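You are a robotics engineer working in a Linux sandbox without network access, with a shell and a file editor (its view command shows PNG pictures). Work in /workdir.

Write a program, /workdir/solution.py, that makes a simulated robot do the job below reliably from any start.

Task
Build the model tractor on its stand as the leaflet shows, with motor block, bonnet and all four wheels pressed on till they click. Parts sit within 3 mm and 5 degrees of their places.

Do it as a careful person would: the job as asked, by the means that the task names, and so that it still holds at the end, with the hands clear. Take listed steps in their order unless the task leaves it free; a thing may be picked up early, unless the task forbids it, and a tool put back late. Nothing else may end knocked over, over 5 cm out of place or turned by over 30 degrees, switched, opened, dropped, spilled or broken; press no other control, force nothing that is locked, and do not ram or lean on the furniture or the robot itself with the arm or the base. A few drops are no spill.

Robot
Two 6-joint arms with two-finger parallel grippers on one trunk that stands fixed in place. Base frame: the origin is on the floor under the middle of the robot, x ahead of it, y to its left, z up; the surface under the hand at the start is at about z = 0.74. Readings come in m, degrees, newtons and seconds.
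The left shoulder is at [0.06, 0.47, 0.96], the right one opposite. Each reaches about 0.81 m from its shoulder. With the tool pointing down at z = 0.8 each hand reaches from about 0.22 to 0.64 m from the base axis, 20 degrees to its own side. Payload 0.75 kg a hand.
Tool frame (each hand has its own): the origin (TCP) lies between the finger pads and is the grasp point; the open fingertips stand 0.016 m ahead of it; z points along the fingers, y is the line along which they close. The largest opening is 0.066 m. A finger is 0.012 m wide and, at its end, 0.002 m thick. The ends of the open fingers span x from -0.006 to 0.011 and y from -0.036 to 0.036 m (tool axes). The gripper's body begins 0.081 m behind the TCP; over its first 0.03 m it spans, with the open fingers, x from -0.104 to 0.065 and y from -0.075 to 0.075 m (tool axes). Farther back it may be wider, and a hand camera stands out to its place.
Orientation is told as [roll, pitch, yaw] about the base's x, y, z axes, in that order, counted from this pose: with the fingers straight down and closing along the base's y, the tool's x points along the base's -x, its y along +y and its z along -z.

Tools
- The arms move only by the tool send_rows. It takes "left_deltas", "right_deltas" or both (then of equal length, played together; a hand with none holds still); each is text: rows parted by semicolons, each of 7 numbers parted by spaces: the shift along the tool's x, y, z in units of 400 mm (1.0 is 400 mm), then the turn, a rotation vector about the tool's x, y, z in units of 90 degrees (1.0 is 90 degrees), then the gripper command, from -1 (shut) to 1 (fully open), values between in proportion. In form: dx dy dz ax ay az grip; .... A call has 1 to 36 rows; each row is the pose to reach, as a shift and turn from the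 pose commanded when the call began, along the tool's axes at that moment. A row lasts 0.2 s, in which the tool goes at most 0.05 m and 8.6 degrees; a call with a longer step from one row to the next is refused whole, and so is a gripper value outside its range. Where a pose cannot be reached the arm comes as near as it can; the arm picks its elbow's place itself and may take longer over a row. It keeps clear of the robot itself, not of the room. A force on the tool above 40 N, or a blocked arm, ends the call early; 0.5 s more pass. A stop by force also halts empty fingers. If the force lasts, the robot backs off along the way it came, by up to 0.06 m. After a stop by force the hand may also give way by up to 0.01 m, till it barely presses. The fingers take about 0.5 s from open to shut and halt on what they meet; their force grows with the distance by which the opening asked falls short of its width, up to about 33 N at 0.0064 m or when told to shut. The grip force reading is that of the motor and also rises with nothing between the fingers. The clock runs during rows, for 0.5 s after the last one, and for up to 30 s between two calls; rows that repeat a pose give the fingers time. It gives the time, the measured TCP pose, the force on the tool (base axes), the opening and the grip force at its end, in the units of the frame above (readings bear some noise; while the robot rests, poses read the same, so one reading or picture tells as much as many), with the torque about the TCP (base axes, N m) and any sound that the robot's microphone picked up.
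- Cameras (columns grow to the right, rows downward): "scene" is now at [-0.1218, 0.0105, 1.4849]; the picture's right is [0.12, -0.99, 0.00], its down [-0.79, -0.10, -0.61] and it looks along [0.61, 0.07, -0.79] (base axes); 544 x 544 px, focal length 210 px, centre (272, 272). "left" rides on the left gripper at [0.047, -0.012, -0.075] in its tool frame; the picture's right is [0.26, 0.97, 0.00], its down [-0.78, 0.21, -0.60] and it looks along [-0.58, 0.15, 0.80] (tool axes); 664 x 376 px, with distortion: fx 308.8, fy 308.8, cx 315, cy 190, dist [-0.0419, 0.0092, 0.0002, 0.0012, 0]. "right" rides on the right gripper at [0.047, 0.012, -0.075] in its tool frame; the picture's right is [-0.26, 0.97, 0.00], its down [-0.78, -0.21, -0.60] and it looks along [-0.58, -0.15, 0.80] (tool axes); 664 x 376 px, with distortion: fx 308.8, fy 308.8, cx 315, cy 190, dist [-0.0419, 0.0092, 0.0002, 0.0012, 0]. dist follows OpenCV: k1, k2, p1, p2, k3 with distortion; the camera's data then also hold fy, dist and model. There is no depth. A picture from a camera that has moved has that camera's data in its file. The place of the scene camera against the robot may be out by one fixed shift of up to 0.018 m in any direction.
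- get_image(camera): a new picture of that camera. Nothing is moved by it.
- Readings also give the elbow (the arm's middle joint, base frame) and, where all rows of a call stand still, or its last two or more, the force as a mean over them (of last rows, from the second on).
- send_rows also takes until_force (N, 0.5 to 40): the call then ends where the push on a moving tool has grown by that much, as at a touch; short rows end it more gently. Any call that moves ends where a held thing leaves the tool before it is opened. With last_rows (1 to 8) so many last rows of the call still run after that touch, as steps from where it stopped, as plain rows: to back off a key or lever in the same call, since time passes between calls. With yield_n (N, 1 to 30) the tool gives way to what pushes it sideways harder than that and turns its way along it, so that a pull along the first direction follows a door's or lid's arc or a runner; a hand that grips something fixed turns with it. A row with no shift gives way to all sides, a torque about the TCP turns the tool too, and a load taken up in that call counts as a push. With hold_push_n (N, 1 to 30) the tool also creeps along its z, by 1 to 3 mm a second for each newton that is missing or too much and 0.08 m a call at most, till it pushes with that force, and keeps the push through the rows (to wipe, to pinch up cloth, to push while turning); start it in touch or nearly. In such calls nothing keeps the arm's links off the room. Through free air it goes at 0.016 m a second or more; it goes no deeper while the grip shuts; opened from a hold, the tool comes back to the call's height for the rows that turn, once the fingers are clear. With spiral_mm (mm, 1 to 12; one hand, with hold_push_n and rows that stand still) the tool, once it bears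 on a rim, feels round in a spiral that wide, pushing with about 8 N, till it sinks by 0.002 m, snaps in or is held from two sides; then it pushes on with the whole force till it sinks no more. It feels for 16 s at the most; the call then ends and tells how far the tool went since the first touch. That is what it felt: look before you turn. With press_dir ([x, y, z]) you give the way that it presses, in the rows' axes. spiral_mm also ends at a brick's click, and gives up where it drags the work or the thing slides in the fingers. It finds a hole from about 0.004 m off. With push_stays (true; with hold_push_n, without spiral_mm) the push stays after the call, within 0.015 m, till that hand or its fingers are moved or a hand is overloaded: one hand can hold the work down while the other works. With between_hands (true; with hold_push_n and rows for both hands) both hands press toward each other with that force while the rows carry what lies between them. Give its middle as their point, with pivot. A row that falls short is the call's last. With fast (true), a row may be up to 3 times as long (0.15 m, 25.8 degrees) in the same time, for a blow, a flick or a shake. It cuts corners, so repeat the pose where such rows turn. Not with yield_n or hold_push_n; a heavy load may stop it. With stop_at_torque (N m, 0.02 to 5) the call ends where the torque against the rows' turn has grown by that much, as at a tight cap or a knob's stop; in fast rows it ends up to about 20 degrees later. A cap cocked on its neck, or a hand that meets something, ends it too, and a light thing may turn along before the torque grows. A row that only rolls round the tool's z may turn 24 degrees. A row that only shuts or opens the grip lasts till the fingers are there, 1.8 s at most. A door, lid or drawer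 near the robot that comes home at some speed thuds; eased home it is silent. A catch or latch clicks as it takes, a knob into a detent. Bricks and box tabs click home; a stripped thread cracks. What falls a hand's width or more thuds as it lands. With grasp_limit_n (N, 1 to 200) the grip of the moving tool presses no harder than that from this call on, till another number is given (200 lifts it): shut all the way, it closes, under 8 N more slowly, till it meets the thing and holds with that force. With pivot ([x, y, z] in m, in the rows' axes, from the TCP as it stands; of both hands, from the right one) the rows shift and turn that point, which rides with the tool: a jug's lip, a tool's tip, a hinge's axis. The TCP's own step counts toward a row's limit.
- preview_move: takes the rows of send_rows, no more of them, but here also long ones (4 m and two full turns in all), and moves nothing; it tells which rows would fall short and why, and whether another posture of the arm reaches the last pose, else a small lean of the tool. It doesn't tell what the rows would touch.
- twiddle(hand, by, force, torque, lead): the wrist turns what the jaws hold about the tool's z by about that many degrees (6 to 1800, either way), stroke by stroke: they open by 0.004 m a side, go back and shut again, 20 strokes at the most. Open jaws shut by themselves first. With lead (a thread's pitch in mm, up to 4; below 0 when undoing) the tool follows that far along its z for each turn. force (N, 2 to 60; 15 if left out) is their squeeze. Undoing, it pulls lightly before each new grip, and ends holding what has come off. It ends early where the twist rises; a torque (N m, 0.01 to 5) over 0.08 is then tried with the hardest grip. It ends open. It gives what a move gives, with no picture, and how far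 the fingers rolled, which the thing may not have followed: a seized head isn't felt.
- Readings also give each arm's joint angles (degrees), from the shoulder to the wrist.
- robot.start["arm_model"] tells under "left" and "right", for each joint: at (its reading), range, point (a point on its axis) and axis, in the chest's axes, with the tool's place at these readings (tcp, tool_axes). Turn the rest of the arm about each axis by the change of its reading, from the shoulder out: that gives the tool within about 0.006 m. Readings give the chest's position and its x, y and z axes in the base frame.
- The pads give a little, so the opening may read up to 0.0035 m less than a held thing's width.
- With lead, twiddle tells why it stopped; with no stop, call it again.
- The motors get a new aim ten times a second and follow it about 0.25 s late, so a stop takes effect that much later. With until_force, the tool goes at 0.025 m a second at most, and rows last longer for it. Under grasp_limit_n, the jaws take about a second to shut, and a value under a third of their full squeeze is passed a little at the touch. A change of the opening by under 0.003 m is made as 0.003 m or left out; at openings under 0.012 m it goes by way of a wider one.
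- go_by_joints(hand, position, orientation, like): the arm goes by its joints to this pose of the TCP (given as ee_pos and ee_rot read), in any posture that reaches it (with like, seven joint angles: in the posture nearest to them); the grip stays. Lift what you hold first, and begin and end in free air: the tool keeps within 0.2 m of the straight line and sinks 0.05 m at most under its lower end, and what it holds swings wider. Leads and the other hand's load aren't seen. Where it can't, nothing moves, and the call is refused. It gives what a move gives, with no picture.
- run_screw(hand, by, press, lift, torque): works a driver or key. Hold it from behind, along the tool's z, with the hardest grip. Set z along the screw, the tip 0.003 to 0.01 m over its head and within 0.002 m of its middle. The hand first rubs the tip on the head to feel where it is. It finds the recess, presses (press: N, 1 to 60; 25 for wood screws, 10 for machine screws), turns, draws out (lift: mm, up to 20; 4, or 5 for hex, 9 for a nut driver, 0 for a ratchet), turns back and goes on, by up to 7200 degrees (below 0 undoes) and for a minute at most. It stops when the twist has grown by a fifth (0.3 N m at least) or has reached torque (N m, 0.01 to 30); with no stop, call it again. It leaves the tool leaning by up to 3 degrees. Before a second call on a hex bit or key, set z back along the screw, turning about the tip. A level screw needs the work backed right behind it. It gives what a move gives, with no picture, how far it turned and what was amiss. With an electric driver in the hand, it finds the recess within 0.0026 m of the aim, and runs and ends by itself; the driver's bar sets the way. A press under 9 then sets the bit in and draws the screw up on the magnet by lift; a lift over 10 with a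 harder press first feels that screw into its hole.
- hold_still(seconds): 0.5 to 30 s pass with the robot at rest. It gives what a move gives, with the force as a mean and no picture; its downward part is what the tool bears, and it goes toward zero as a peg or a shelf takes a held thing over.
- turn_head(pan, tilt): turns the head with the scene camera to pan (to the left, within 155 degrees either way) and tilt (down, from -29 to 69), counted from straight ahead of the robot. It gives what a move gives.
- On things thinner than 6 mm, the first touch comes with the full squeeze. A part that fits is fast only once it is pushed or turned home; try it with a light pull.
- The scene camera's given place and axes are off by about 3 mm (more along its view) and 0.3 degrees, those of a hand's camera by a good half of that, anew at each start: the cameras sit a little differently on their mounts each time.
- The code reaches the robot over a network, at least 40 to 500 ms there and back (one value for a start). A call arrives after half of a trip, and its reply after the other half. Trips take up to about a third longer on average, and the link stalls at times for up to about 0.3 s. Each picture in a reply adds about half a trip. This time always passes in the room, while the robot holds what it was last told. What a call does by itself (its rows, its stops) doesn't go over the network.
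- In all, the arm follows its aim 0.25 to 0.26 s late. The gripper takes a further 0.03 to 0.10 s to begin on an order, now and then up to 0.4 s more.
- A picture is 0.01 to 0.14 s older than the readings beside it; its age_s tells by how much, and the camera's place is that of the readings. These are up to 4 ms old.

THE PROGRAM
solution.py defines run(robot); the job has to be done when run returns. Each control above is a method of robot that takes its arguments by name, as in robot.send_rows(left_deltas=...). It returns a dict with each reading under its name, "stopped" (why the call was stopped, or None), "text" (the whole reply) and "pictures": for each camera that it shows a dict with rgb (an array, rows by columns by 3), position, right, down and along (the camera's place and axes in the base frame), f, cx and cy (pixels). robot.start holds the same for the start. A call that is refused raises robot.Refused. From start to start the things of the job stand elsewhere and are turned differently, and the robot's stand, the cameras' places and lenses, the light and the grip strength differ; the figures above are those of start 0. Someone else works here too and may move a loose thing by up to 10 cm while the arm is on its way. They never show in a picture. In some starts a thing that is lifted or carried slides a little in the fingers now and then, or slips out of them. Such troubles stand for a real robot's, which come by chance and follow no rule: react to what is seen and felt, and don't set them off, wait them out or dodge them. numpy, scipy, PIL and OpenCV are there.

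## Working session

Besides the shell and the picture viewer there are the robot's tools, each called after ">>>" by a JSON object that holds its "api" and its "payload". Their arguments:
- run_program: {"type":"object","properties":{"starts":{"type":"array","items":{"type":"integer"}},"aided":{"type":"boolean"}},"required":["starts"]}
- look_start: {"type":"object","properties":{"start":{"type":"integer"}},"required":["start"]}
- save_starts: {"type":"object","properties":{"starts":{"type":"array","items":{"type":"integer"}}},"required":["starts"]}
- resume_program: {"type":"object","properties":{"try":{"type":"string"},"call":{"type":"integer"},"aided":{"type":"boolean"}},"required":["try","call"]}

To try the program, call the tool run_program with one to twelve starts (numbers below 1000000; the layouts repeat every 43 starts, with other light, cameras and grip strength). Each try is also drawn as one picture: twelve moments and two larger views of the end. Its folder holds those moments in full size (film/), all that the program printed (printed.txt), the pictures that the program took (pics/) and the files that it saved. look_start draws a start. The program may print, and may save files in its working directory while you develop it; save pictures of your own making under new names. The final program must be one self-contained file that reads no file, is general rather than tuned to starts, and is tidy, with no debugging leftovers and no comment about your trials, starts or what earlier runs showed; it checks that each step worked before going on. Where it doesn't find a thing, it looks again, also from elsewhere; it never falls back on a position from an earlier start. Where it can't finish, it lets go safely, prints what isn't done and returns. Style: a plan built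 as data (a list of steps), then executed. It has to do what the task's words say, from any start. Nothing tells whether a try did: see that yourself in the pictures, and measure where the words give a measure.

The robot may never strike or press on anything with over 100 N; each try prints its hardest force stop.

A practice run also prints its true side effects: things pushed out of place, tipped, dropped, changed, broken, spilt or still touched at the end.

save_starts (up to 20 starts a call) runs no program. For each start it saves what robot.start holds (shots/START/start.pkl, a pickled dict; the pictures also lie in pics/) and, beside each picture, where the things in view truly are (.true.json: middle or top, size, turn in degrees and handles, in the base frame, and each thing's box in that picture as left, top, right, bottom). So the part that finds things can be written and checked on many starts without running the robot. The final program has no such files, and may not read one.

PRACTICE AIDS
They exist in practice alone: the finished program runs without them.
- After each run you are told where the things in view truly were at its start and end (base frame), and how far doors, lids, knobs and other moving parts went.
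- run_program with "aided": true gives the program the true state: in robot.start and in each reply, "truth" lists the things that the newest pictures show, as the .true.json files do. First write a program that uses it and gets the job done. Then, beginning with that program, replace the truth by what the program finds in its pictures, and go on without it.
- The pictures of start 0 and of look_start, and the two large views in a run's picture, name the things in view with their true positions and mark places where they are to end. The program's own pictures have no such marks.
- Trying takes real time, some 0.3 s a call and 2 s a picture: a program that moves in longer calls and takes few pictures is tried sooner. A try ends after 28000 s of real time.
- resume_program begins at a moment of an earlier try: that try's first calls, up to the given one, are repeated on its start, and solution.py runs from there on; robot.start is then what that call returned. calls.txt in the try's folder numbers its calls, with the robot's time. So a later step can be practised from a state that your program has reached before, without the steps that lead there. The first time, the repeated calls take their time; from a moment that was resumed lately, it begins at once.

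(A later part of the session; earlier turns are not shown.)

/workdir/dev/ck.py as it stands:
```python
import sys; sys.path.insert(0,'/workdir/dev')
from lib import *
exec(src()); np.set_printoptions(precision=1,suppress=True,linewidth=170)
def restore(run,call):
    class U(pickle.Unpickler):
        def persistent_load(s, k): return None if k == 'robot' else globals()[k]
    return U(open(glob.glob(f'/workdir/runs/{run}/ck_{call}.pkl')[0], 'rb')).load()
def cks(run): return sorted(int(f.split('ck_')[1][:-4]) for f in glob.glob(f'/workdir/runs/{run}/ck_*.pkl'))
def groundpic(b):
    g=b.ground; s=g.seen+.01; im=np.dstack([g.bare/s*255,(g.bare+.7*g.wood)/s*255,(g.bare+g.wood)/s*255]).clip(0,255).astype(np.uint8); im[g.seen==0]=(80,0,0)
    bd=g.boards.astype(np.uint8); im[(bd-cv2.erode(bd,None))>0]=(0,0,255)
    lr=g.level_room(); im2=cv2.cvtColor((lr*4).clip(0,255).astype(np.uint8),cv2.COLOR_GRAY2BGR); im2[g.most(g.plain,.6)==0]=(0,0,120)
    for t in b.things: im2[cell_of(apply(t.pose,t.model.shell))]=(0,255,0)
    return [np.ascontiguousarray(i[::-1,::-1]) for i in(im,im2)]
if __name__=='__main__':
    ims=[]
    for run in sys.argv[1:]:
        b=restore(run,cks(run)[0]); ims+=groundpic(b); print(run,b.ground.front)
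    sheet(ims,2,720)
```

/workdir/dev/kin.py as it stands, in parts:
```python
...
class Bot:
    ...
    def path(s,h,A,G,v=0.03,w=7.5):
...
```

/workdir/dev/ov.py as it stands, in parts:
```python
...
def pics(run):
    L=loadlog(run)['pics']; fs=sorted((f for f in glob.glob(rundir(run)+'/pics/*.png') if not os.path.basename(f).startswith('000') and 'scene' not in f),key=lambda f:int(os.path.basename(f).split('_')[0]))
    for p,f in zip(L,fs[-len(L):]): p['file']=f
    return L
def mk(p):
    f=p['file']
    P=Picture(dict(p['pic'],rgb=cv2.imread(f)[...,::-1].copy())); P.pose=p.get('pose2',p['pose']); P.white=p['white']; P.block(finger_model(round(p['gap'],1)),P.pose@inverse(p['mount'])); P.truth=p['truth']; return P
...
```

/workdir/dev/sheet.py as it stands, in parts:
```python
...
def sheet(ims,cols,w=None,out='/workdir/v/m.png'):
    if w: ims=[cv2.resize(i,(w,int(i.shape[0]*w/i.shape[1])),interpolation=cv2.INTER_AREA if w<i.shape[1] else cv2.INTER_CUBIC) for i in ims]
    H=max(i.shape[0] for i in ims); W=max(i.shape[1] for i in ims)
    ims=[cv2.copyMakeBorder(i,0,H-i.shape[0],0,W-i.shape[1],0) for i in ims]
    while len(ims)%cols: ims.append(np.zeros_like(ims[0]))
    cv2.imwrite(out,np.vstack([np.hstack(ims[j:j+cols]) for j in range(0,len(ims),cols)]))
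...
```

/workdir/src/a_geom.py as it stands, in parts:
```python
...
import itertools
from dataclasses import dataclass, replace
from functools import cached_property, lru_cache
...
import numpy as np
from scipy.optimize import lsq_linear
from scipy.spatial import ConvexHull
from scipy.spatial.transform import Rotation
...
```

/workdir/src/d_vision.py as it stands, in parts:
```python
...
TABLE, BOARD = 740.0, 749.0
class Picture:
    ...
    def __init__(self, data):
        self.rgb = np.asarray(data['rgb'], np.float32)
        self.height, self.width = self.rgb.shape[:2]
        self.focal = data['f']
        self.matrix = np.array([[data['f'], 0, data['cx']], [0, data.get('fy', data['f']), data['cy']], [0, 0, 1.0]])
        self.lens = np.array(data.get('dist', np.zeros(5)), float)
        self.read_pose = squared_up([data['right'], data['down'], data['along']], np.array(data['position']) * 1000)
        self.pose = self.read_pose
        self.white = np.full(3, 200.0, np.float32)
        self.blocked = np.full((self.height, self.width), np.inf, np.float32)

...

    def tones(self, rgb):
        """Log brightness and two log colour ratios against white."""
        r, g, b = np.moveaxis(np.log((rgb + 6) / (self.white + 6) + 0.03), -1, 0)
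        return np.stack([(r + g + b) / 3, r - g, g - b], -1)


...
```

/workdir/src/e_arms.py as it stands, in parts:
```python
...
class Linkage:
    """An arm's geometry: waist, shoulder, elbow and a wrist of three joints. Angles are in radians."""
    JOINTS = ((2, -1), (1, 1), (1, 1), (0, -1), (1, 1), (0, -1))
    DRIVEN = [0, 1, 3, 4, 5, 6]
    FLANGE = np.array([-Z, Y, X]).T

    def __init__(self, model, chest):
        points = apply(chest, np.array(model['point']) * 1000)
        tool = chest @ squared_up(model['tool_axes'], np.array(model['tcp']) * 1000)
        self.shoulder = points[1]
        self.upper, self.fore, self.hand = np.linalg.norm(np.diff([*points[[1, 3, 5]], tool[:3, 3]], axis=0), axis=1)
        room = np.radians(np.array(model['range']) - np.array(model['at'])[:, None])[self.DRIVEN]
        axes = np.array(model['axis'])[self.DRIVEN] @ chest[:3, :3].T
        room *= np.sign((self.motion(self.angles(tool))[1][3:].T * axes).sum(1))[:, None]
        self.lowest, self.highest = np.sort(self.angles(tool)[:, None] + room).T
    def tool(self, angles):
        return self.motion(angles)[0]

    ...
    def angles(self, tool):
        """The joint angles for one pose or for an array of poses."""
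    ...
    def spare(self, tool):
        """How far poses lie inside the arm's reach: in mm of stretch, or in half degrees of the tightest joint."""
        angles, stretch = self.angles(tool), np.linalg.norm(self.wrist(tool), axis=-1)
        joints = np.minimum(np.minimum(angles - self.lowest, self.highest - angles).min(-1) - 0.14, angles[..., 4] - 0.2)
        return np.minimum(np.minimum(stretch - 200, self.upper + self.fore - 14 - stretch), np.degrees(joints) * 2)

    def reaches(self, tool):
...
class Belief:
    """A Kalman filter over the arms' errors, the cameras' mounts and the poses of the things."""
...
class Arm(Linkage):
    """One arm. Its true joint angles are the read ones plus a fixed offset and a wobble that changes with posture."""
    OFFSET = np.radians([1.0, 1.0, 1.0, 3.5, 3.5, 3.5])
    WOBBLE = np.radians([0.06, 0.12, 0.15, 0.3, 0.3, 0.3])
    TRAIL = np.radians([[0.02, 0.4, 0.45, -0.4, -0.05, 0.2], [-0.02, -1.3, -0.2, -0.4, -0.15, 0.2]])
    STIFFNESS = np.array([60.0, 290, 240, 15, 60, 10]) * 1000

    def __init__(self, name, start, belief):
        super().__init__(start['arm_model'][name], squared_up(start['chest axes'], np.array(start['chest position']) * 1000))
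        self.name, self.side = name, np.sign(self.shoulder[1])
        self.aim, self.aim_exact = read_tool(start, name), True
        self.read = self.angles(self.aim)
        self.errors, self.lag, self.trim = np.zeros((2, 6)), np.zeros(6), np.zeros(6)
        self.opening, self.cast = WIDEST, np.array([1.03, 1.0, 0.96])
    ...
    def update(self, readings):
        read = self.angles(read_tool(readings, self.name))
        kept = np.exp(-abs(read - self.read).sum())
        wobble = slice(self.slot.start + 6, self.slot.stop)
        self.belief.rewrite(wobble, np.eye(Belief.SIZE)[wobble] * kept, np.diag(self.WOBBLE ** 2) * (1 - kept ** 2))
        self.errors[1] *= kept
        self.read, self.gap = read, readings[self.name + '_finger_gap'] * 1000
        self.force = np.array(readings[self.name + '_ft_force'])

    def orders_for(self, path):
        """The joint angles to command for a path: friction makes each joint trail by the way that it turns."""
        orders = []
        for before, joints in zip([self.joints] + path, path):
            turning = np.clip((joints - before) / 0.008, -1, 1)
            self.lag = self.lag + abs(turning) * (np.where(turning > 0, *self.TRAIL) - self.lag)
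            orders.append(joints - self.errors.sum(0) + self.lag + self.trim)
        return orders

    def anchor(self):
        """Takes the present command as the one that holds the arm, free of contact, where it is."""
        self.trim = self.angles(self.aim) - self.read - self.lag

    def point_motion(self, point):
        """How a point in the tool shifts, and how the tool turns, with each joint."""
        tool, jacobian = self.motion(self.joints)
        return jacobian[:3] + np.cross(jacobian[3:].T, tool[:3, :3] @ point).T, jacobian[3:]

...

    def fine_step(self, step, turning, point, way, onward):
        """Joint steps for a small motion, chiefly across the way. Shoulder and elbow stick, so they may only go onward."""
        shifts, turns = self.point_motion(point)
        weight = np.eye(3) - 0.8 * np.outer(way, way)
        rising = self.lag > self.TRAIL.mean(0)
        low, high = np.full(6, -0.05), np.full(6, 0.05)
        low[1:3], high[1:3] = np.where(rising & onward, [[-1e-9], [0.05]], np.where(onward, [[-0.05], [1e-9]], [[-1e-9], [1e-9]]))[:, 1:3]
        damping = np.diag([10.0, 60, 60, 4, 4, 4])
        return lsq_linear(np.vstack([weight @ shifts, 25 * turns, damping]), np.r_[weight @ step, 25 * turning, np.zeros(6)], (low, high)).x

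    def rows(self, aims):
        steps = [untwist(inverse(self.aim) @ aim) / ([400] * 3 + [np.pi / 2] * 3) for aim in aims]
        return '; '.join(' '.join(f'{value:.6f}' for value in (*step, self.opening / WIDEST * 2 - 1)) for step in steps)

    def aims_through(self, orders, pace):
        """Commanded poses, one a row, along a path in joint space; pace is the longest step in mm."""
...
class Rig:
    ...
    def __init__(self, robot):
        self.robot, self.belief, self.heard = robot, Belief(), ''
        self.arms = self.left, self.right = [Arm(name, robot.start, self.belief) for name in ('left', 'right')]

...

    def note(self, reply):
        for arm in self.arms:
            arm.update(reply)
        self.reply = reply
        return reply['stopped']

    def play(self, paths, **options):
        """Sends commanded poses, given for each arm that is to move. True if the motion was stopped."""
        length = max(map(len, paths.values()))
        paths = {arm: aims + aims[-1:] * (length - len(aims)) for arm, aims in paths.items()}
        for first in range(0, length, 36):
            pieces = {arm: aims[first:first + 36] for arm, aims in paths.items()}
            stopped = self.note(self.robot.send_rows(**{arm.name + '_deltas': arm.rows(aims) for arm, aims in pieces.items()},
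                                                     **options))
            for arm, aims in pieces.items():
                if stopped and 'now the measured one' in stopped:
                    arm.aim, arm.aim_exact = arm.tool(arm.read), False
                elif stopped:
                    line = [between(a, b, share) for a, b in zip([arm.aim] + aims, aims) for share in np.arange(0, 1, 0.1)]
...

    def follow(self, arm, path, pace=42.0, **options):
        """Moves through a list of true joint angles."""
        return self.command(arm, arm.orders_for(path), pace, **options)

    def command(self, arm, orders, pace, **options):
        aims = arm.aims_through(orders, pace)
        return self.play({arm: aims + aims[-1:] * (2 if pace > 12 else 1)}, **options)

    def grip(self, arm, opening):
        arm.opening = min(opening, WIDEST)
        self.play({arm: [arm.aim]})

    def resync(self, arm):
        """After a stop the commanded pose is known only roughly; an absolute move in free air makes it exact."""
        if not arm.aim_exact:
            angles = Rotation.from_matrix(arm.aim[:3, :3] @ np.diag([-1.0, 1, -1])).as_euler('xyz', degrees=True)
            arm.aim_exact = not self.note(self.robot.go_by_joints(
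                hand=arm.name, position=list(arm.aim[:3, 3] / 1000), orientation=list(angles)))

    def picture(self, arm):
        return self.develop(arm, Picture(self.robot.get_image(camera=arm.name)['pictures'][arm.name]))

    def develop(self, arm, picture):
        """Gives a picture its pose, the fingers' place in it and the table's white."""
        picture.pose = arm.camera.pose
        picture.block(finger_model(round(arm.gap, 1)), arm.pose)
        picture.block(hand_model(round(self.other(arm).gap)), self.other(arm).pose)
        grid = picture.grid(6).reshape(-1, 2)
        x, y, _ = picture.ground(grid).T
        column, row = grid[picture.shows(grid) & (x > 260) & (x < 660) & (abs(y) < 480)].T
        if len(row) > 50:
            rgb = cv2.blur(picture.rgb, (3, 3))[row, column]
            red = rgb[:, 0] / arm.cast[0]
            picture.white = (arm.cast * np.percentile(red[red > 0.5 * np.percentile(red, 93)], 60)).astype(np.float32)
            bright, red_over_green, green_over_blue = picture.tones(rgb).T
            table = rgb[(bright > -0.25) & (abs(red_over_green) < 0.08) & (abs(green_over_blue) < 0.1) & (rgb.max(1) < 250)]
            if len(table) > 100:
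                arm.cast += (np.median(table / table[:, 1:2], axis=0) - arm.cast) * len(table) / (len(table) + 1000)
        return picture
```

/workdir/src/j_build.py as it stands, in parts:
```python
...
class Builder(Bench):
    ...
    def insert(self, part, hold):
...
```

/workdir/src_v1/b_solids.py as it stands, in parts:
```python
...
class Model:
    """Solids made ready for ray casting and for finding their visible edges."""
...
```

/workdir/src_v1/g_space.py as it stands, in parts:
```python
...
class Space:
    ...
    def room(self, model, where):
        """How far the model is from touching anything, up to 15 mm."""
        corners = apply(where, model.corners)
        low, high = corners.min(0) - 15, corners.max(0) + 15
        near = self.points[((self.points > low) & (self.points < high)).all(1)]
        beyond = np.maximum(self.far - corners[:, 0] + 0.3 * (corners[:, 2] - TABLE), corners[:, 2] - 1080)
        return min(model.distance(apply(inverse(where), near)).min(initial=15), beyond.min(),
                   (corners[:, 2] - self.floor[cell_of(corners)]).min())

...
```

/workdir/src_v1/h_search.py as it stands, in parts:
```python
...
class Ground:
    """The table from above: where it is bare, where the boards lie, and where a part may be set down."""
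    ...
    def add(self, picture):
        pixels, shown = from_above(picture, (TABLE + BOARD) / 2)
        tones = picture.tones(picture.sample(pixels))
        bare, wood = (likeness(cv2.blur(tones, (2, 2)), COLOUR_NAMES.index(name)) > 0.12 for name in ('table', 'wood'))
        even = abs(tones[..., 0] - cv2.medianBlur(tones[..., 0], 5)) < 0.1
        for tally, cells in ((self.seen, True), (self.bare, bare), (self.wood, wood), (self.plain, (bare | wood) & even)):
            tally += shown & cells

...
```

```bash
cd /workdir; rm -rf src_v2; cp -r src src_v2; python3 - <<'E'
import re
def sub(f,a,b,n=1):
    s=open(f).read(); assert s.count(a)>=1,(f,a); open(f,'w').write(s.replace(a,b) if n==0 else s.replace(a,b,n))
f='src/e_arms.py'
sub(f,"""    FLANGE = np.array([-Z, Y, X]).T
""","""    FLANGE = np.array([-Z, Y, X]).T
    BULK = Model(hand(40)[-4:]).corners
""")
sub(f,"""        \"\"\"How far poses lie inside the arm's reach: in mm of stretch, or in half degrees of the tightest joint.\"\"\"
""","""        \"\"\"How far poses lie inside the arm's reach: in mm of stretch or from the trunk, or in half degrees of a joint.\"\"\"
""")
sub(f,"""        return np.minimum(np.minimum(stretch - 200, self.upper + self.fore - 14 - stretch), np.degrees(joints) * 2)
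""","""        x, z = (tool[..., row, :3] @ self.BULK.T + tool[..., row, 3:] for row in (0, 2))
        trunk = np.maximum(x - 160, z - 975).min(-1)
        return np.min([stretch - 200, self.upper + self.fore - 14 - stretch, np.degrees(joints) * 2, trunk], axis=0)
""")
sub(f,"STIFFNESS = np.array([60.0, 290, 240, 15, 60, 10]) * 1000","STIFFNESS = np.array([70.0, 260, 240, 50, 70, 9.5]) * 1000")
sub(f,"""        orders = []
        for before, joints in zip([self.joints] + path, path):
            turning = np.clip((joints - before) / 0.008, -1, 1)
            self.lag = self.lag + abs(turning) * (np.where(turning > 0, *self.TRAIL) - self.lag)
            orders.append(joints - self.errors.sum(0) + self.lag + self.trim)
        return orders
""","""        orders = []
        for before, joints in zip([self.joints] + path, path):
            turning = np.clip((joints - before) / 0.008, -1, 1)
            slack = abs(turning) * (np.where(turning > 0, *self.TRAIL) - self.lag)
            if not orders and abs(slack).max() > 0.005:
                orders.append(self.read + self.lag + self.trim + 0.8 * slack)
            self.lag = self.lag + slack
            orders.append(joints - self.errors.sum(0) + self.lag + self.trim)
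        return orders
""")
s=open(f).read()
a=s.index("    def fine_step("); b=s.index("    def rows(")
s=s[:a]+'''    def sway(self, step, point, way):
        """Steps of waist and wrist, which stick least, that shift a point in the tool across the way."""
        shifts, turns = self.point_motion(point)
        across = np.eye(3) - np.outer(way, way)
        system = np.vstack([across @ shifts, 0.3 * way @ shifts, 25 * turns, np.diag([10.0, 500, 500, 4, 4, 4])])
        return np.linalg.lstsq(system, np.r_[across @ step, np.zeros(10)], rcond=None)[0]

    def lose_aim(self, lag):
        self.aim, self.aim_exact = self.tool(self.read + lag), False

'''+s[b:]
a=s.index("    def note(self"); b=s.index("    def follow(")
s=s[:a]+'''    def note(self, reply):
        for arm in self.arms:
            arm.update(reply)
        self.clicks += 'snap' in reply['text'] or 'click' in reply['text']
        return reply['stopped'] or ('out of reach' if 'out of reach' in reply['text'] else '')

    def play(self, arm, aims):
        """Sends commanded poses, one a row. True if the motion was stopped."""
        for first in range(0, len(aims), 36):
            piece = aims[first:first + 36]
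            stopped = self.note(self.robot.send_rows(**{arm.name + '_deltas': arm.rows(piece)}))
            if stopped:
                arm.lose_aim(0 if 'now the measured one' in stopped else arm.lag)
                return True
            arm.aim = piece[-1]
        return False

'''+s[b:]
s=s.replace("self.robot, self.belief, self.heard = robot, Belief(), ''","self.robot, self.belief, self.clicks = robot, Belief(), 0")
s=s.replace("""    def follow(self, arm, path, pace=42.0, **options):
        \"\"\"Moves through a list of true joint angles.\"\"\"
        return self.command(arm, arm.orders_for(path), pace, **options)

    def command(self, arm, orders, pace, **options):
        aims = arm.aims_through(orders, pace)
        return self.play({arm: aims + aims[-1:] * (2 if pace > 12 else 1)}, **options)
""","""    def command(self, arm, orders, pace):
        aims = arm.aims_through(orders, pace)
        return self.play(arm, aims + aims[-1:] * (2 if pace > 12 else 1))
""")
s=s.replace("self.play({arm: [arm.aim]})","self.play(arm, [arm.aim])")
s=s.replace("""            arm.aim_exact = not self.note(self.robot.go_by_joints(
                hand=arm.name, position=list(arm.aim[:3, 3] / 1000), orientation=list(angles)))
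""","""            with suppress(self.robot.Refused):
                reply = self.robot.go_by_joints(hand=arm.name, position=list(arm.aim[:3, 3] / 1000), orientation=list(angles))
                arm.aim_exact = not self.note(reply)
""")
s=s.replace("""                arm.cast += (np.median(table / table[:, 1:2], axis=0) - arm.cast) * len(table) / (len(table) + 1000)
""","""                arm.cast += (np.median(table / table[:, 1:2], axis=0) - arm.cast) * len(table) / (len(table) + 1000)
        picture.restore_red()
""")
s=s.replace("        self.force = np.array(readings[self.name + '_ft_force'])\n","")
open(f,'w').write(s)
sub('src/a_geom.py',"from dataclasses import","from contextlib import suppress\nfrom dataclasses import")
sub('src/a_geom.py',"from scipy.optimize import lsq_linear\n","")
sub('src/d_vision.py',"""    def tones(self, rgb):""",'''    def restore_red(self):
        """Where the red is clipped, gives warm colours the red that goes with their green and blue."""
        red, green, blue = np.moveaxis(self.rgb / self.white, -1, 0)
        warmth = np.clip(0.6 * np.log((green + 0.05) / (blue + 0.05)), 0, 0.15)
        clipped = np.clip((self.rgb[..., 0] - 238) / 10, 0, 1)
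        self.rgb[..., 0] += clipped * np.maximum(green * np.exp(warmth) - red, 0) * self.white[0]

    def tones(self, rgb):''')
sub('src/d_vision.py',"self.rgb = np.asarray(data['rgb'], np.float32)","self.rgb = np.array(data['rgb'], np.float32)")
sub('src/g_space.py',"0.3 * (corners[:, 2] - TABLE)","0.58 * (corners[:, 2] - TABLE)")
E
sed -i 's/P.truth=p\[.truth.\]; return P/P.truth=p["truth"]; P.restore_red(); return P/' dev/ov.py
cat > dev/m8.py <<'E'
import sys; sys.path.insert(0,'/workdir/dev')
from ov import *
from ck import groundpic
ims=[]
for run in sys.argv[1:]:
    L=pics(run)[12:26]; g=Ground()
    for p in L: g.add(mk(p))
    ims+=groundpic(types.SimpleNamespace(ground=g,things=[])); print(g.front)
sheet(ims,2,600)
E
python3 dev/m8.py 011_start2 011_start3
```

```text
256.0
295.0
```

View /workdir/v/m.png

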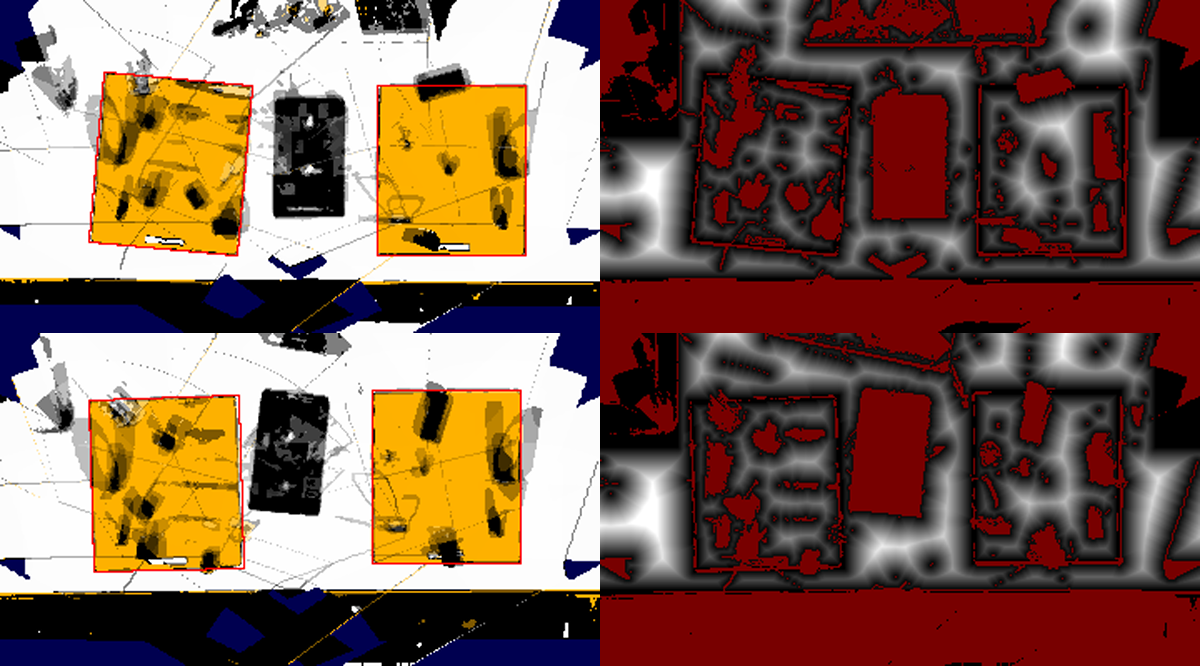

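```bash
cd /workdir && wc -l src/*.py dev/*.py && cat src/a_geom.py && cat src/e_arms.py
```

```text
   110 src/a_geom.py
   165 src/b_solids.py
    27 src/c0_colours.py
   147 src/c1_models.py
   249 src/d_vision.py
   340 src/e_arms.py
   129 src/f_kit.py
    68 src/g_space.py
   174 src/h_search.py
   112 src/h_ways.py
   227 src/i_skills.py
   208 src/j_build.py
    33 src/k_plan.py
    84 dev/ba.py
    33 dev/ba0.py
    40 dev/basic.py
     6 dev/build.py
    19 dev/ck.py
    17 dev/cr2.py
    20 dev/crops.py
    18 dev/d1.py
    14 dev/d2.py
    23 dev/d3.py
    22 dev/d4.py
    19 dev/d5.py
    10 dev/d6.py
    19 dev/det.py
    16 dev/e1.py
    26 dev/e2.py
    36 dev/e3.py
    34 dev/e4.py
    23 dev/f1.py
    17 dev/f2.py
    36 dev/f3.py
    22 dev/f4.py
    44 dev/f5.py
    33 dev/f6.py
    22 dev/f7.py
    12 dev/g1.py
    47 dev/g2.py
    11 dev/g3.py
    16 dev/h1.py
    18 dev/h2.py
     9 dev/h3.py
    60 dev/hooks.py
    55 dev/hooks2.py
     8 dev/k1.py
    21 dev/k2.py
    27 dev/k3.py
    19 dev/k4.py
     9 dev/k5.py
     7 dev/k6.py
    92 dev/kin.py
     7 dev/lib.py
     9 dev/m1.py
    13 dev/m2.py
    16 dev/m3.py
    14 dev/m4.py
     9 dev/m5.py
    14 dev/m6.py
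    14 dev/m7.py
     9 dev/m8.py
    88 dev/models0.py
    12 dev/mont.py
    30 dev/ov.py
     5 dev/sh2.py
    13 dev/sheet.py
    16 dev/t1.py
    25 dev/t2.py
     8 dev/t3.py
     5 dev/t4.py
    16 dev/tab.py
    11 dev/tab2.py
    30 dev/x1.py
    36 dev/x2.py
    88 dev/x3.py
    26 dev/x4.py
  3567 total
"""Builds the model tractor on its stand. Lengths are in mm, poses are 4 x 4 matrices."""
import copy
import itertools
from contextlib import suppress
from dataclasses import dataclass, replace
from functools import cached_property, lru_cache

import cv2
import numpy as np
from scipy.spatial import ConvexHull
from scipy.spatial.transform import Rotation

# ---------------------------------------------------------------- geometry

X, Y, Z = np.eye(3)


def pose(rotation=np.eye(3), place=(0, 0, 0)):
    matrix = np.eye(4)
    matrix[:3, :3], matrix[:3, 3] = rotation, place
    return matrix


def shift(x=0.0, y=0.0, z=0.0):
    return pose(place=(x, y, z))


def exp_rot(vector):
    return cv2.Rodrigues(np.asarray(vector, float))[0]


def log_rot(rotation):
    return Rotation.from_matrix(rotation[:3, :3]).as_rotvec()


def turn(axis, degrees):
    return pose(exp_rot(np.asarray(axis, float) * np.radians(degrees)))


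def inverse(matrix):
    return pose(matrix[:3, :3].T, -matrix[:3, :3].T @ matrix[:3, 3])


def apply(matrix, points):
    return np.asarray(points, float) @ matrix[:3, :3].T + matrix[:3, 3]


def unit(vectors):
    return vectors / np.maximum(np.linalg.norm(vectors, axis=-1, keepdims=True), 1e-9)


def twist(vector):
    """The pose for a shift and a rotation vector, given as six numbers."""
    return pose(exp_rot(vector[3:6]), vector[:3])


def untwist(matrix):
    return np.r_[matrix[:3, 3], log_rot(matrix)]


def apart(a, b):
    """Distance and angle in degrees between two poses."""
    step = untwist(inverse(a) @ b)
    return np.linalg.norm(step[:3]), np.degrees(np.linalg.norm(step[3:]))


def squared_up(axes, place):
    u, _, v = np.linalg.svd(np.array(axes, float).T)
    return pose(u @ v, place)


def swing(a, b):
    """The shortest turn that takes direction a to direction b."""
    axis = np.cross(a, b)
    if np.linalg.norm(axis) < 1e-9:
        axis = np.cross(a, X if abs(a[0]) < 0.9 else Y) * 1e-6
    return pose(exp_rot(unit(axis) * np.arctan2(np.linalg.norm(np.cross(a, b)), np.dot(a, b))))


def angle(a, b):
    return np.degrees(np.arccos(np.clip(np.dot(unit(a), unit(b)), -1, 1)))


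def heading(matrix):
    return np.degrees(np.arctan2(matrix[1, 0], matrix[0, 0]))


def wrap(degrees):
    return (degrees + 180) % 360 - 180




def adjoint(matrix):
    """Carries a twist from the axes of a pose into the axes in which that pose is given."""
    rotation = matrix[:3, :3]
    return np.block([[rotation, np.cross(matrix[:3, 3], rotation.T).T], [np.zeros((3, 3)), rotation]])


def spread(mm, degrees):
    """The covariance of a twist; each of the two may be one number or three."""
    return np.diag(np.r_[np.broadcast_to(mm, 3), np.radians(np.broadcast_to(degrees, 3))] ** 2)


def moved(matrix, step):
    return shift(*step) @ matrix


def between(a, b, share):
    return a @ twist(untwist(inverse(a) @ b) * share)


# ---------------------------------------------------------------- the arms


def about(axis, radians):
    c, s = np.cos(radians), np.sin(radians)
    return np.array([[[1, 0, 0], [0, c, -s], [0, s, c]], [[c, 0, s], [0, 1, 0], [-s, 0, c]],
                     [[c, -s, 0], [s, c, 0], [0, 0, 1]]][axis])


class Linkage:
    """An arm's geometry: waist, shoulder, elbow and a wrist of three joints. Angles are in radians."""
    JOINTS = ((2, -1), (1, 1), (1, 1), (0, -1), (1, 1), (0, -1))
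    DRIVEN = [0, 1, 3, 4, 5, 6]
    FLANGE = np.array([-Z, Y, X]).T
    BULK = Model(hand(40)[-4:]).corners

    def __init__(self, model, chest):
        points = apply(chest, np.array(model['point']) * 1000)
        tool = chest @ squared_up(model['tool_axes'], np.array(model['tcp']) * 1000)
        self.shoulder = points[1]
        self.upper, self.fore, self.hand = np.linalg.norm(np.diff([*points[[1, 3, 5]], tool[:3, 3]], axis=0), axis=1)
        room = np.radians(np.array(model['range']) - np.array(model['at'])[:, None])[self.DRIVEN]
        axes = np.array(model['axis'])[self.DRIVEN] @ chest[:3, :3].T
        room *= np.sign((self.motion(self.angles(tool))[1][3:].T * axes).sum(1))[:, None]
        self.lowest, self.highest = np.sort(self.angles(tool)[:, None] + room).T

    def tool(self, angles):
        return self.motion(angles)[0]

    def motion(self, angles):
        """The tool's pose, and how it shifts and turns in the base frame with each joint."""
        rotation, place, axes, pivots = np.eye(3), self.shoulder, [], []
        for (axis, sign), value, length in zip(self.JOINTS, angles, (0, self.upper, self.fore, 0, 0, self.hand)):
            axes.append(rotation[:, axis] * sign)
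            pivots.append(place)
            rotation = rotation @ about(axis, sign * value)
            place = place + rotation[:, 0] * length
        return pose(rotation @ self.FLANGE, place), np.c_[np.cross(axes, place - pivots), axes].T

    def wrist(self, tool):
        return tool[..., :3, 3] - self.hand * tool[..., :3, 2] - self.shoulder

    def angles(self, tool):
        """The joint angles for one pose or for an array of poses."""
        x, y, z = np.moveaxis(self.wrist(tool), -1, 0)
        a, b = self.upper, self.fore
        bend = np.arccos(np.clip((x * x + y * y + z * z - a * a - b * b) / (2 * a * b), -1, 1))
        waist = np.arctan2(y, x)
        pitch = bend - np.arctan2(z, np.hypot(x, y)) - np.arctan2(b * np.sin(bend), a + b * np.cos(bend))
        cw, sw, cp, sp = np.cos(waist), np.sin(waist), np.cos(pitch), np.sin(pitch)
        forearm = np.stack([cw * cp, sw * cp, -sp, -sw, cw, 0 * cw, cw * sp, sw * sp, cp], -1).reshape(*x.shape, 3, 3)
        n = forearm @ tool[..., :3, :3] @ self.FLANGE.T
        return np.stack([-waist, pitch - bend, bend, -np.arctan2(n[..., 1, 0], -n[..., 2, 0]),
                         np.arccos(np.clip(n[..., 0, 0], -1, 1)), -np.arctan2(n[..., 0, 1], n[..., 0, 2])], -1)

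    def spare(self, tool):
        """How far poses lie inside the arm's reach: in mm of stretch or from the trunk, or in half degrees of a joint."""
        angles, stretch = self.angles(tool), np.linalg.norm(self.wrist(tool), axis=-1)
        joints = np.minimum(np.minimum(angles - self.lowest, self.highest - angles).min(-1) - 0.14, angles[..., 4] - 0.2)
        x, z = (tool[..., row, :3] @ self.BULK.T + tool[..., row, 3:] for row in (0, 2))
        trunk = np.maximum(x - 160, z - 975).min(-1)
        return np.min([stretch - 200, self.upper + self.fore - 14 - stretch, np.degrees(joints) * 2, trunk], axis=0)

    def reaches(self, tool):
        return self.spare(tool) > 0


# ---------------------------------------------------------------- what the robot believes


class Belief:
    """A Kalman filter over the arms' errors, the cameras' mounts and the poses of the things."""
    SIZE = 180

    def __init__(self):
        self.members = []
        self.covariance = np.zeros((self.SIZE, self.SIZE))

    def enrol(self, member, covariance):
        first = self.members[-1].slot.stop if self.members else 0
        member.belief, member.slot = self, slice(first, first + len(covariance))
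        self.members.append(member)
        self.covariance[member.slot, member.slot] = covariance

    def rewrite(self, slot, rows, noise):
        """Makes one member's error a linear function of all errors, plus fresh noise."""
        change = np.eye(self.SIZE)
        change[slot] = rows
        self.covariance = change @ self.covariance @ change.T
        self.covariance[slot, slot] += noise

    def relation(self, viewer, frame):
        """The pose of frame in viewer, its covariance and how it depends on all errors."""
        viewer_pose, viewer_rows = viewer.linearised() if viewer else (np.eye(4), np.zeros((6, self.SIZE)))
        frame_pose, frame_rows = frame.linearised()
        relative = inverse(viewer_pose) @ frame_pose
        rows = frame_rows - adjoint(inverse(relative)) @ viewer_rows
        return relative, rows @ self.covariance @ rows.T + spread(0.05, 0.03), rows

    def absorb(self, viewer, frame, fit):
        """Takes in a fit that was made against the relation of these two."""
        expected, prior, rows = self.relation(viewer, frame)
        gain = self.covariance @ rows.T @ np.linalg.inv(prior)
        posterior = np.linalg.inv(np.linalg.inv(prior) + fit.information)
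        self.covariance = self.covariance - gain @ (prior - posterior) @ gain.T
        self.covariance = (self.covariance + self.covariance.T) / 2
        corrections = gain @ untwist(inverse(expected) @ fit.in_camera)
        for member in self.members:
            member.correct(corrections[member.slot])

    def constrain(self, viewer, frame, jacobian, misses, spreads):
        """Takes in that some measures of the frame's pose in viewer should grow by misses."""
        expected, prior, _ = self.relation(viewer, frame)
        weighted = np.transpose(jacobian) / np.square(spreads)
        step = np.linalg.solve(np.linalg.inv(prior) + weighted @ jacobian, weighted @ misses)
        self.absorb(viewer, frame, Fit(expected @ twist(step), weighted @ jacobian, 1.0, 0))


class Frame:
    """An estimated pose that rides on a parent (an arm or another frame) or stands on the table."""

    def __init__(self, belief, parent, local, covariance):
        self.parent, self.local = parent, local
        belief.enrol(self, covariance)

    @property
    def pose(self):
        return self.parent.pose @ self.local if self.parent else self.local

    def linearised(self):
        rows = np.zeros((6, Belief.SIZE))
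        if self.parent:
            rows = adjoint(inverse(self.local)) @ self.parent.linearised()[1]
        rows[:, self.slot] += np.eye(6)
        return self.pose, rows

    def correct(self, step):
        self.local = self.local @ twist(step)

    def own(self, covariance, axes):
        """A covariance that is given in other axes, in the frame's own."""
        carry = adjoint(inverse(self.pose) @ axes)
        return carry @ covariance @ carry.T

    def loosen(self, covariance, axes):
        self.belief.covariance[self.slot, self.slot] += self.own(covariance, axes)

    def restart(self, parent, local, covariance, axes):
        self.parent, self.local = parent, local
        self.belief.rewrite(self.slot, 0, self.own(covariance, axes))

    def hand_to(self, parent):
        """The frame stays where it is and rides on another parent from now on."""
        where, rows = self.linearised()
        self.parent, self.local = parent, inverse(parent.pose) @ where if parent else where
        if parent:
            rows = rows - adjoint(inverse(self.local)) @ parent.linearised()[1]
        self.belief.rewrite(self.slot, rows, 0)


# ---------------------------------------------------------------- the robot

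WIDEST = 66.0


def read_tool(readings, name):
    rotation = Rotation.from_euler('xyz', readings[name + '_ee_rot'], degrees=True).as_matrix()
    return pose(rotation @ np.diag([-1.0, 1, -1]), np.array(readings[name + '_ee_pos']) * 1000)


@lru_cache(maxsize=None)
def finger_model(gap):
    return Model(fingers(gap))


@lru_cache(maxsize=None)
def hand_model(gap):
    return Model(hand(gap))


class Arm(Linkage):
    """One arm. Its true joint angles are the read ones plus a fixed offset and a wobble that changes with posture."""
    OFFSET = np.radians([1.0, 1.0, 1.0, 3.5, 3.5, 3.5])
    WOBBLE = np.radians([0.06, 0.12, 0.15, 0.3, 0.3, 0.3])
    TRAIL = np.radians([[0.02, 0.4, 0.45, -0.4, -0.05, 0.2], [-0.02, -1.3, -0.2, -0.4, -0.15, 0.2]])
    STIFFNESS = np.array([70.0, 260, 240, 50, 70, 9.5]) * 1000

    def __init__(self, name, start, belief):
        super().__init__(start['arm_model'][name], squared_up(start['chest axes'], np.array(start['chest position']) * 1000))
        self.name, self.side = name, np.sign(self.shoulder[1])
        self.aim, self.aim_exact = read_tool(start, name), True
        self.read = self.angles(self.aim)
        self.errors, self.lag, self.trim = np.zeros((2, 6)), np.zeros(6), np.zeros(6)
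        self.opening, self.cast = WIDEST, np.array([1.03, 1.0, 0.96])
        belief.enrol(self, np.diag(np.r_[self.OFFSET, self.WOBBLE] ** 2))
        self.camera = Frame(belief, self, inverse(self.aim) @ Picture(start['pictures'][name]).read_pose, spread(1.7, 0.18))
        self.update(start)

    @property
    def joints(self):
        return self.read + self.errors.sum(0)

    @property
    def pose(self):
        return self.tool(self.joints)

    def linearised(self):
        tool, jacobian = self.motion(self.joints)
        rows = np.zeros((6, Belief.SIZE))
        rows[:, self.slot] = np.tile(np.kron(np.eye(2), tool[:3, :3].T) @ jacobian, 2)
        return tool, rows

    def correct(self, step):
        self.errors += step.reshape(2, 6)

    def update(self, readings):
        read = self.angles(read_tool(readings, self.name))
        kept = np.exp(-abs(read - self.read).sum())
        wobble = slice(self.slot.start + 6, self.slot.stop)
        self.belief.rewrite(wobble, np.eye(Belief.SIZE)[wobble] * kept, np.diag(self.WOBBLE ** 2) * (1 - kept ** 2))
        self.errors[1] *= kept
        self.read, self.gap = read, readings[self.name + '_finger_gap'] * 1000

    def orders_for(self, path):
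        """The joint angles to command for a path: friction makes each joint trail by the way that it turns."""
        orders = []
        for before, joints in zip([self.joints] + path, path):
            turning = np.clip((joints - before) / 0.008, -1, 1)
            slack = abs(turning) * (np.where(turning > 0, *self.TRAIL) - self.lag)
            if not orders and abs(slack).max() > 0.005:
                orders.append(self.read + self.lag + self.trim + 0.8 * slack)
            self.lag = self.lag + slack
            orders.append(joints - self.errors.sum(0) + self.lag + self.trim)
        return orders

    def anchor(self):
        """Takes the present command as the one that holds the arm, free of contact, where it is."""
        self.trim = self.angles(self.aim) - self.read - self.lag

    def point_motion(self, point):
        """How a point in the tool shifts, and how the tool turns, with each joint."""
        tool, jacobian = self.motion(self.joints)
        return jacobian[:3] + np.cross(jacobian[3:].T, tool[:3, :3] @ point).T, jacobian[3:]

    def sag(self, force, point):
        """How far the soft joints must be commanded beyond their place to push with this force at a point in the tool."""
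        return self.point_motion(point)[0].T @ force / self.STIFFNESS

    def sway(self, step, point, way):
        """Steps of waist and wrist, which stick least, that shift a point in the tool across the way."""
        shifts, turns = self.point_motion(point)
        across = np.eye(3) - np.outer(way, way)
        system = np.vstack([across @ shifts, 0.3 * way @ shifts, 25 * turns, np.diag([10.0, 500, 500, 4, 4, 4])])
        return np.linalg.lstsq(system, np.r_[across @ step, np.zeros(10)], rcond=None)[0]

    def lose_aim(self, lag):
        self.aim, self.aim_exact = self.tool(self.read + lag), False

    def rows(self, aims):
        steps = [untwist(inverse(self.aim) @ aim) / ([400] * 3 + [np.pi / 2] * 3) for aim in aims]
        return '; '.join(' '.join(f'{value:.6f}' for value in (*step, self.opening / WIDEST * 2 - 1)) for step in steps)

    def aims_through(self, orders, pace):
        """Commanded poses, one a row, along a path in joint space; pace is the longest step in mm."""
        aims, before = [], self.angles(self.aim)
        for order in orders:
            samples = [self.tool(joints) for joints in np.linspace(before, order, 5)]
            mm, degrees = 4 * np.max([apart(a, b) for a, b in zip(samples, samples[1:])], axis=0)
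            count = max(1, int(np.ceil(max(mm / pace, degrees / 7.5, abs(order - before).max() / 0.2))))
            aims += [self.tool(joints) for joints in np.linspace(before, order, count + 1)[1:]]
            before = order
        return aims


class Rig:
    """The robot's controls, with the book-keeping that they need."""

    def __init__(self, robot):
        self.robot, self.belief, self.clicks = robot, Belief(), 0
        self.arms = self.left, self.right = [Arm(name, robot.start, self.belief) for name in ('left', 'right')]

    def other(self, arm):
        return self.right if arm is self.left else self.left

    def note(self, reply):
        for arm in self.arms:
            arm.update(reply)
        self.clicks += 'snap' in reply['text'] or 'click' in reply['text']
        return reply['stopped'] or ('out of reach' if 'out of reach' in reply['text'] else '')

    def play(self, arm, aims):
        """Sends commanded poses, one a row. True if the motion was stopped."""
        for first in range(0, len(aims), 36):
            piece = aims[first:first + 36]
            stopped = self.note(self.robot.send_rows(**{arm.name + '_deltas': arm.rows(piece)}))
            if stopped:
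                arm.lose_aim(0 if 'now the measured one' in stopped else arm.lag)
                return True
            arm.aim = piece[-1]
        return False

    def command(self, arm, orders, pace):
        aims = arm.aims_through(orders, pace)
        return self.play(arm, aims + aims[-1:] * (2 if pace > 12 else 1))

    def grip(self, arm, opening):
        arm.opening = min(opening, WIDEST)
        self.play(arm, [arm.aim])

    def resync(self, arm):
        """After a stop the commanded pose is known only roughly; an absolute move in free air makes it exact."""
        if not arm.aim_exact:
            angles = Rotation.from_matrix(arm.aim[:3, :3] @ np.diag([-1.0, 1, -1])).as_euler('xyz', degrees=True)
            with suppress(self.robot.Refused):
                reply = self.robot.go_by_joints(hand=arm.name, position=list(arm.aim[:3, 3] / 1000), orientation=list(angles))
                arm.aim_exact = not self.note(reply)

    def picture(self, arm):
        return self.develop(arm, Picture(self.robot.get_image(camera=arm.name)['pictures'][arm.name]))

    def develop(self, arm, picture):
        """Gives a picture its pose, the fingers' place in it and the table's white."""
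        picture.pose = arm.camera.pose
        picture.block(finger_model(round(arm.gap, 1)), arm.pose)
        picture.block(hand_model(round(self.other(arm).gap)), self.other(arm).pose)
        grid = picture.grid(6).reshape(-1, 2)
        x, y, _ = picture.ground(grid).T
        column, row = grid[picture.shows(grid) & (x > 260) & (x < 660) & (abs(y) < 480)].T
        if len(row) > 50:
            rgb = cv2.blur(picture.rgb, (3, 3))[row, column]
            red = rgb[:, 0] / arm.cast[0]
            picture.white = (arm.cast * np.percentile(red[red > 0.5 * np.percentile(red, 93)], 60)).astype(np.float32)
            bright, red_over_green, green_over_blue = picture.tones(rgb).T
            table = rgb[(bright > -0.25) & (abs(red_over_green) < 0.08) & (abs(green_over_blue) < 0.1) & (rgb.max(1) < 250)]
            if len(table) > 100:
                arm.cast += (np.median(table / table[:, 1:2], axis=0) - arm.cast) * len(table) / (len(table) + 1000)
        picture.restore_red()
        return picture
```

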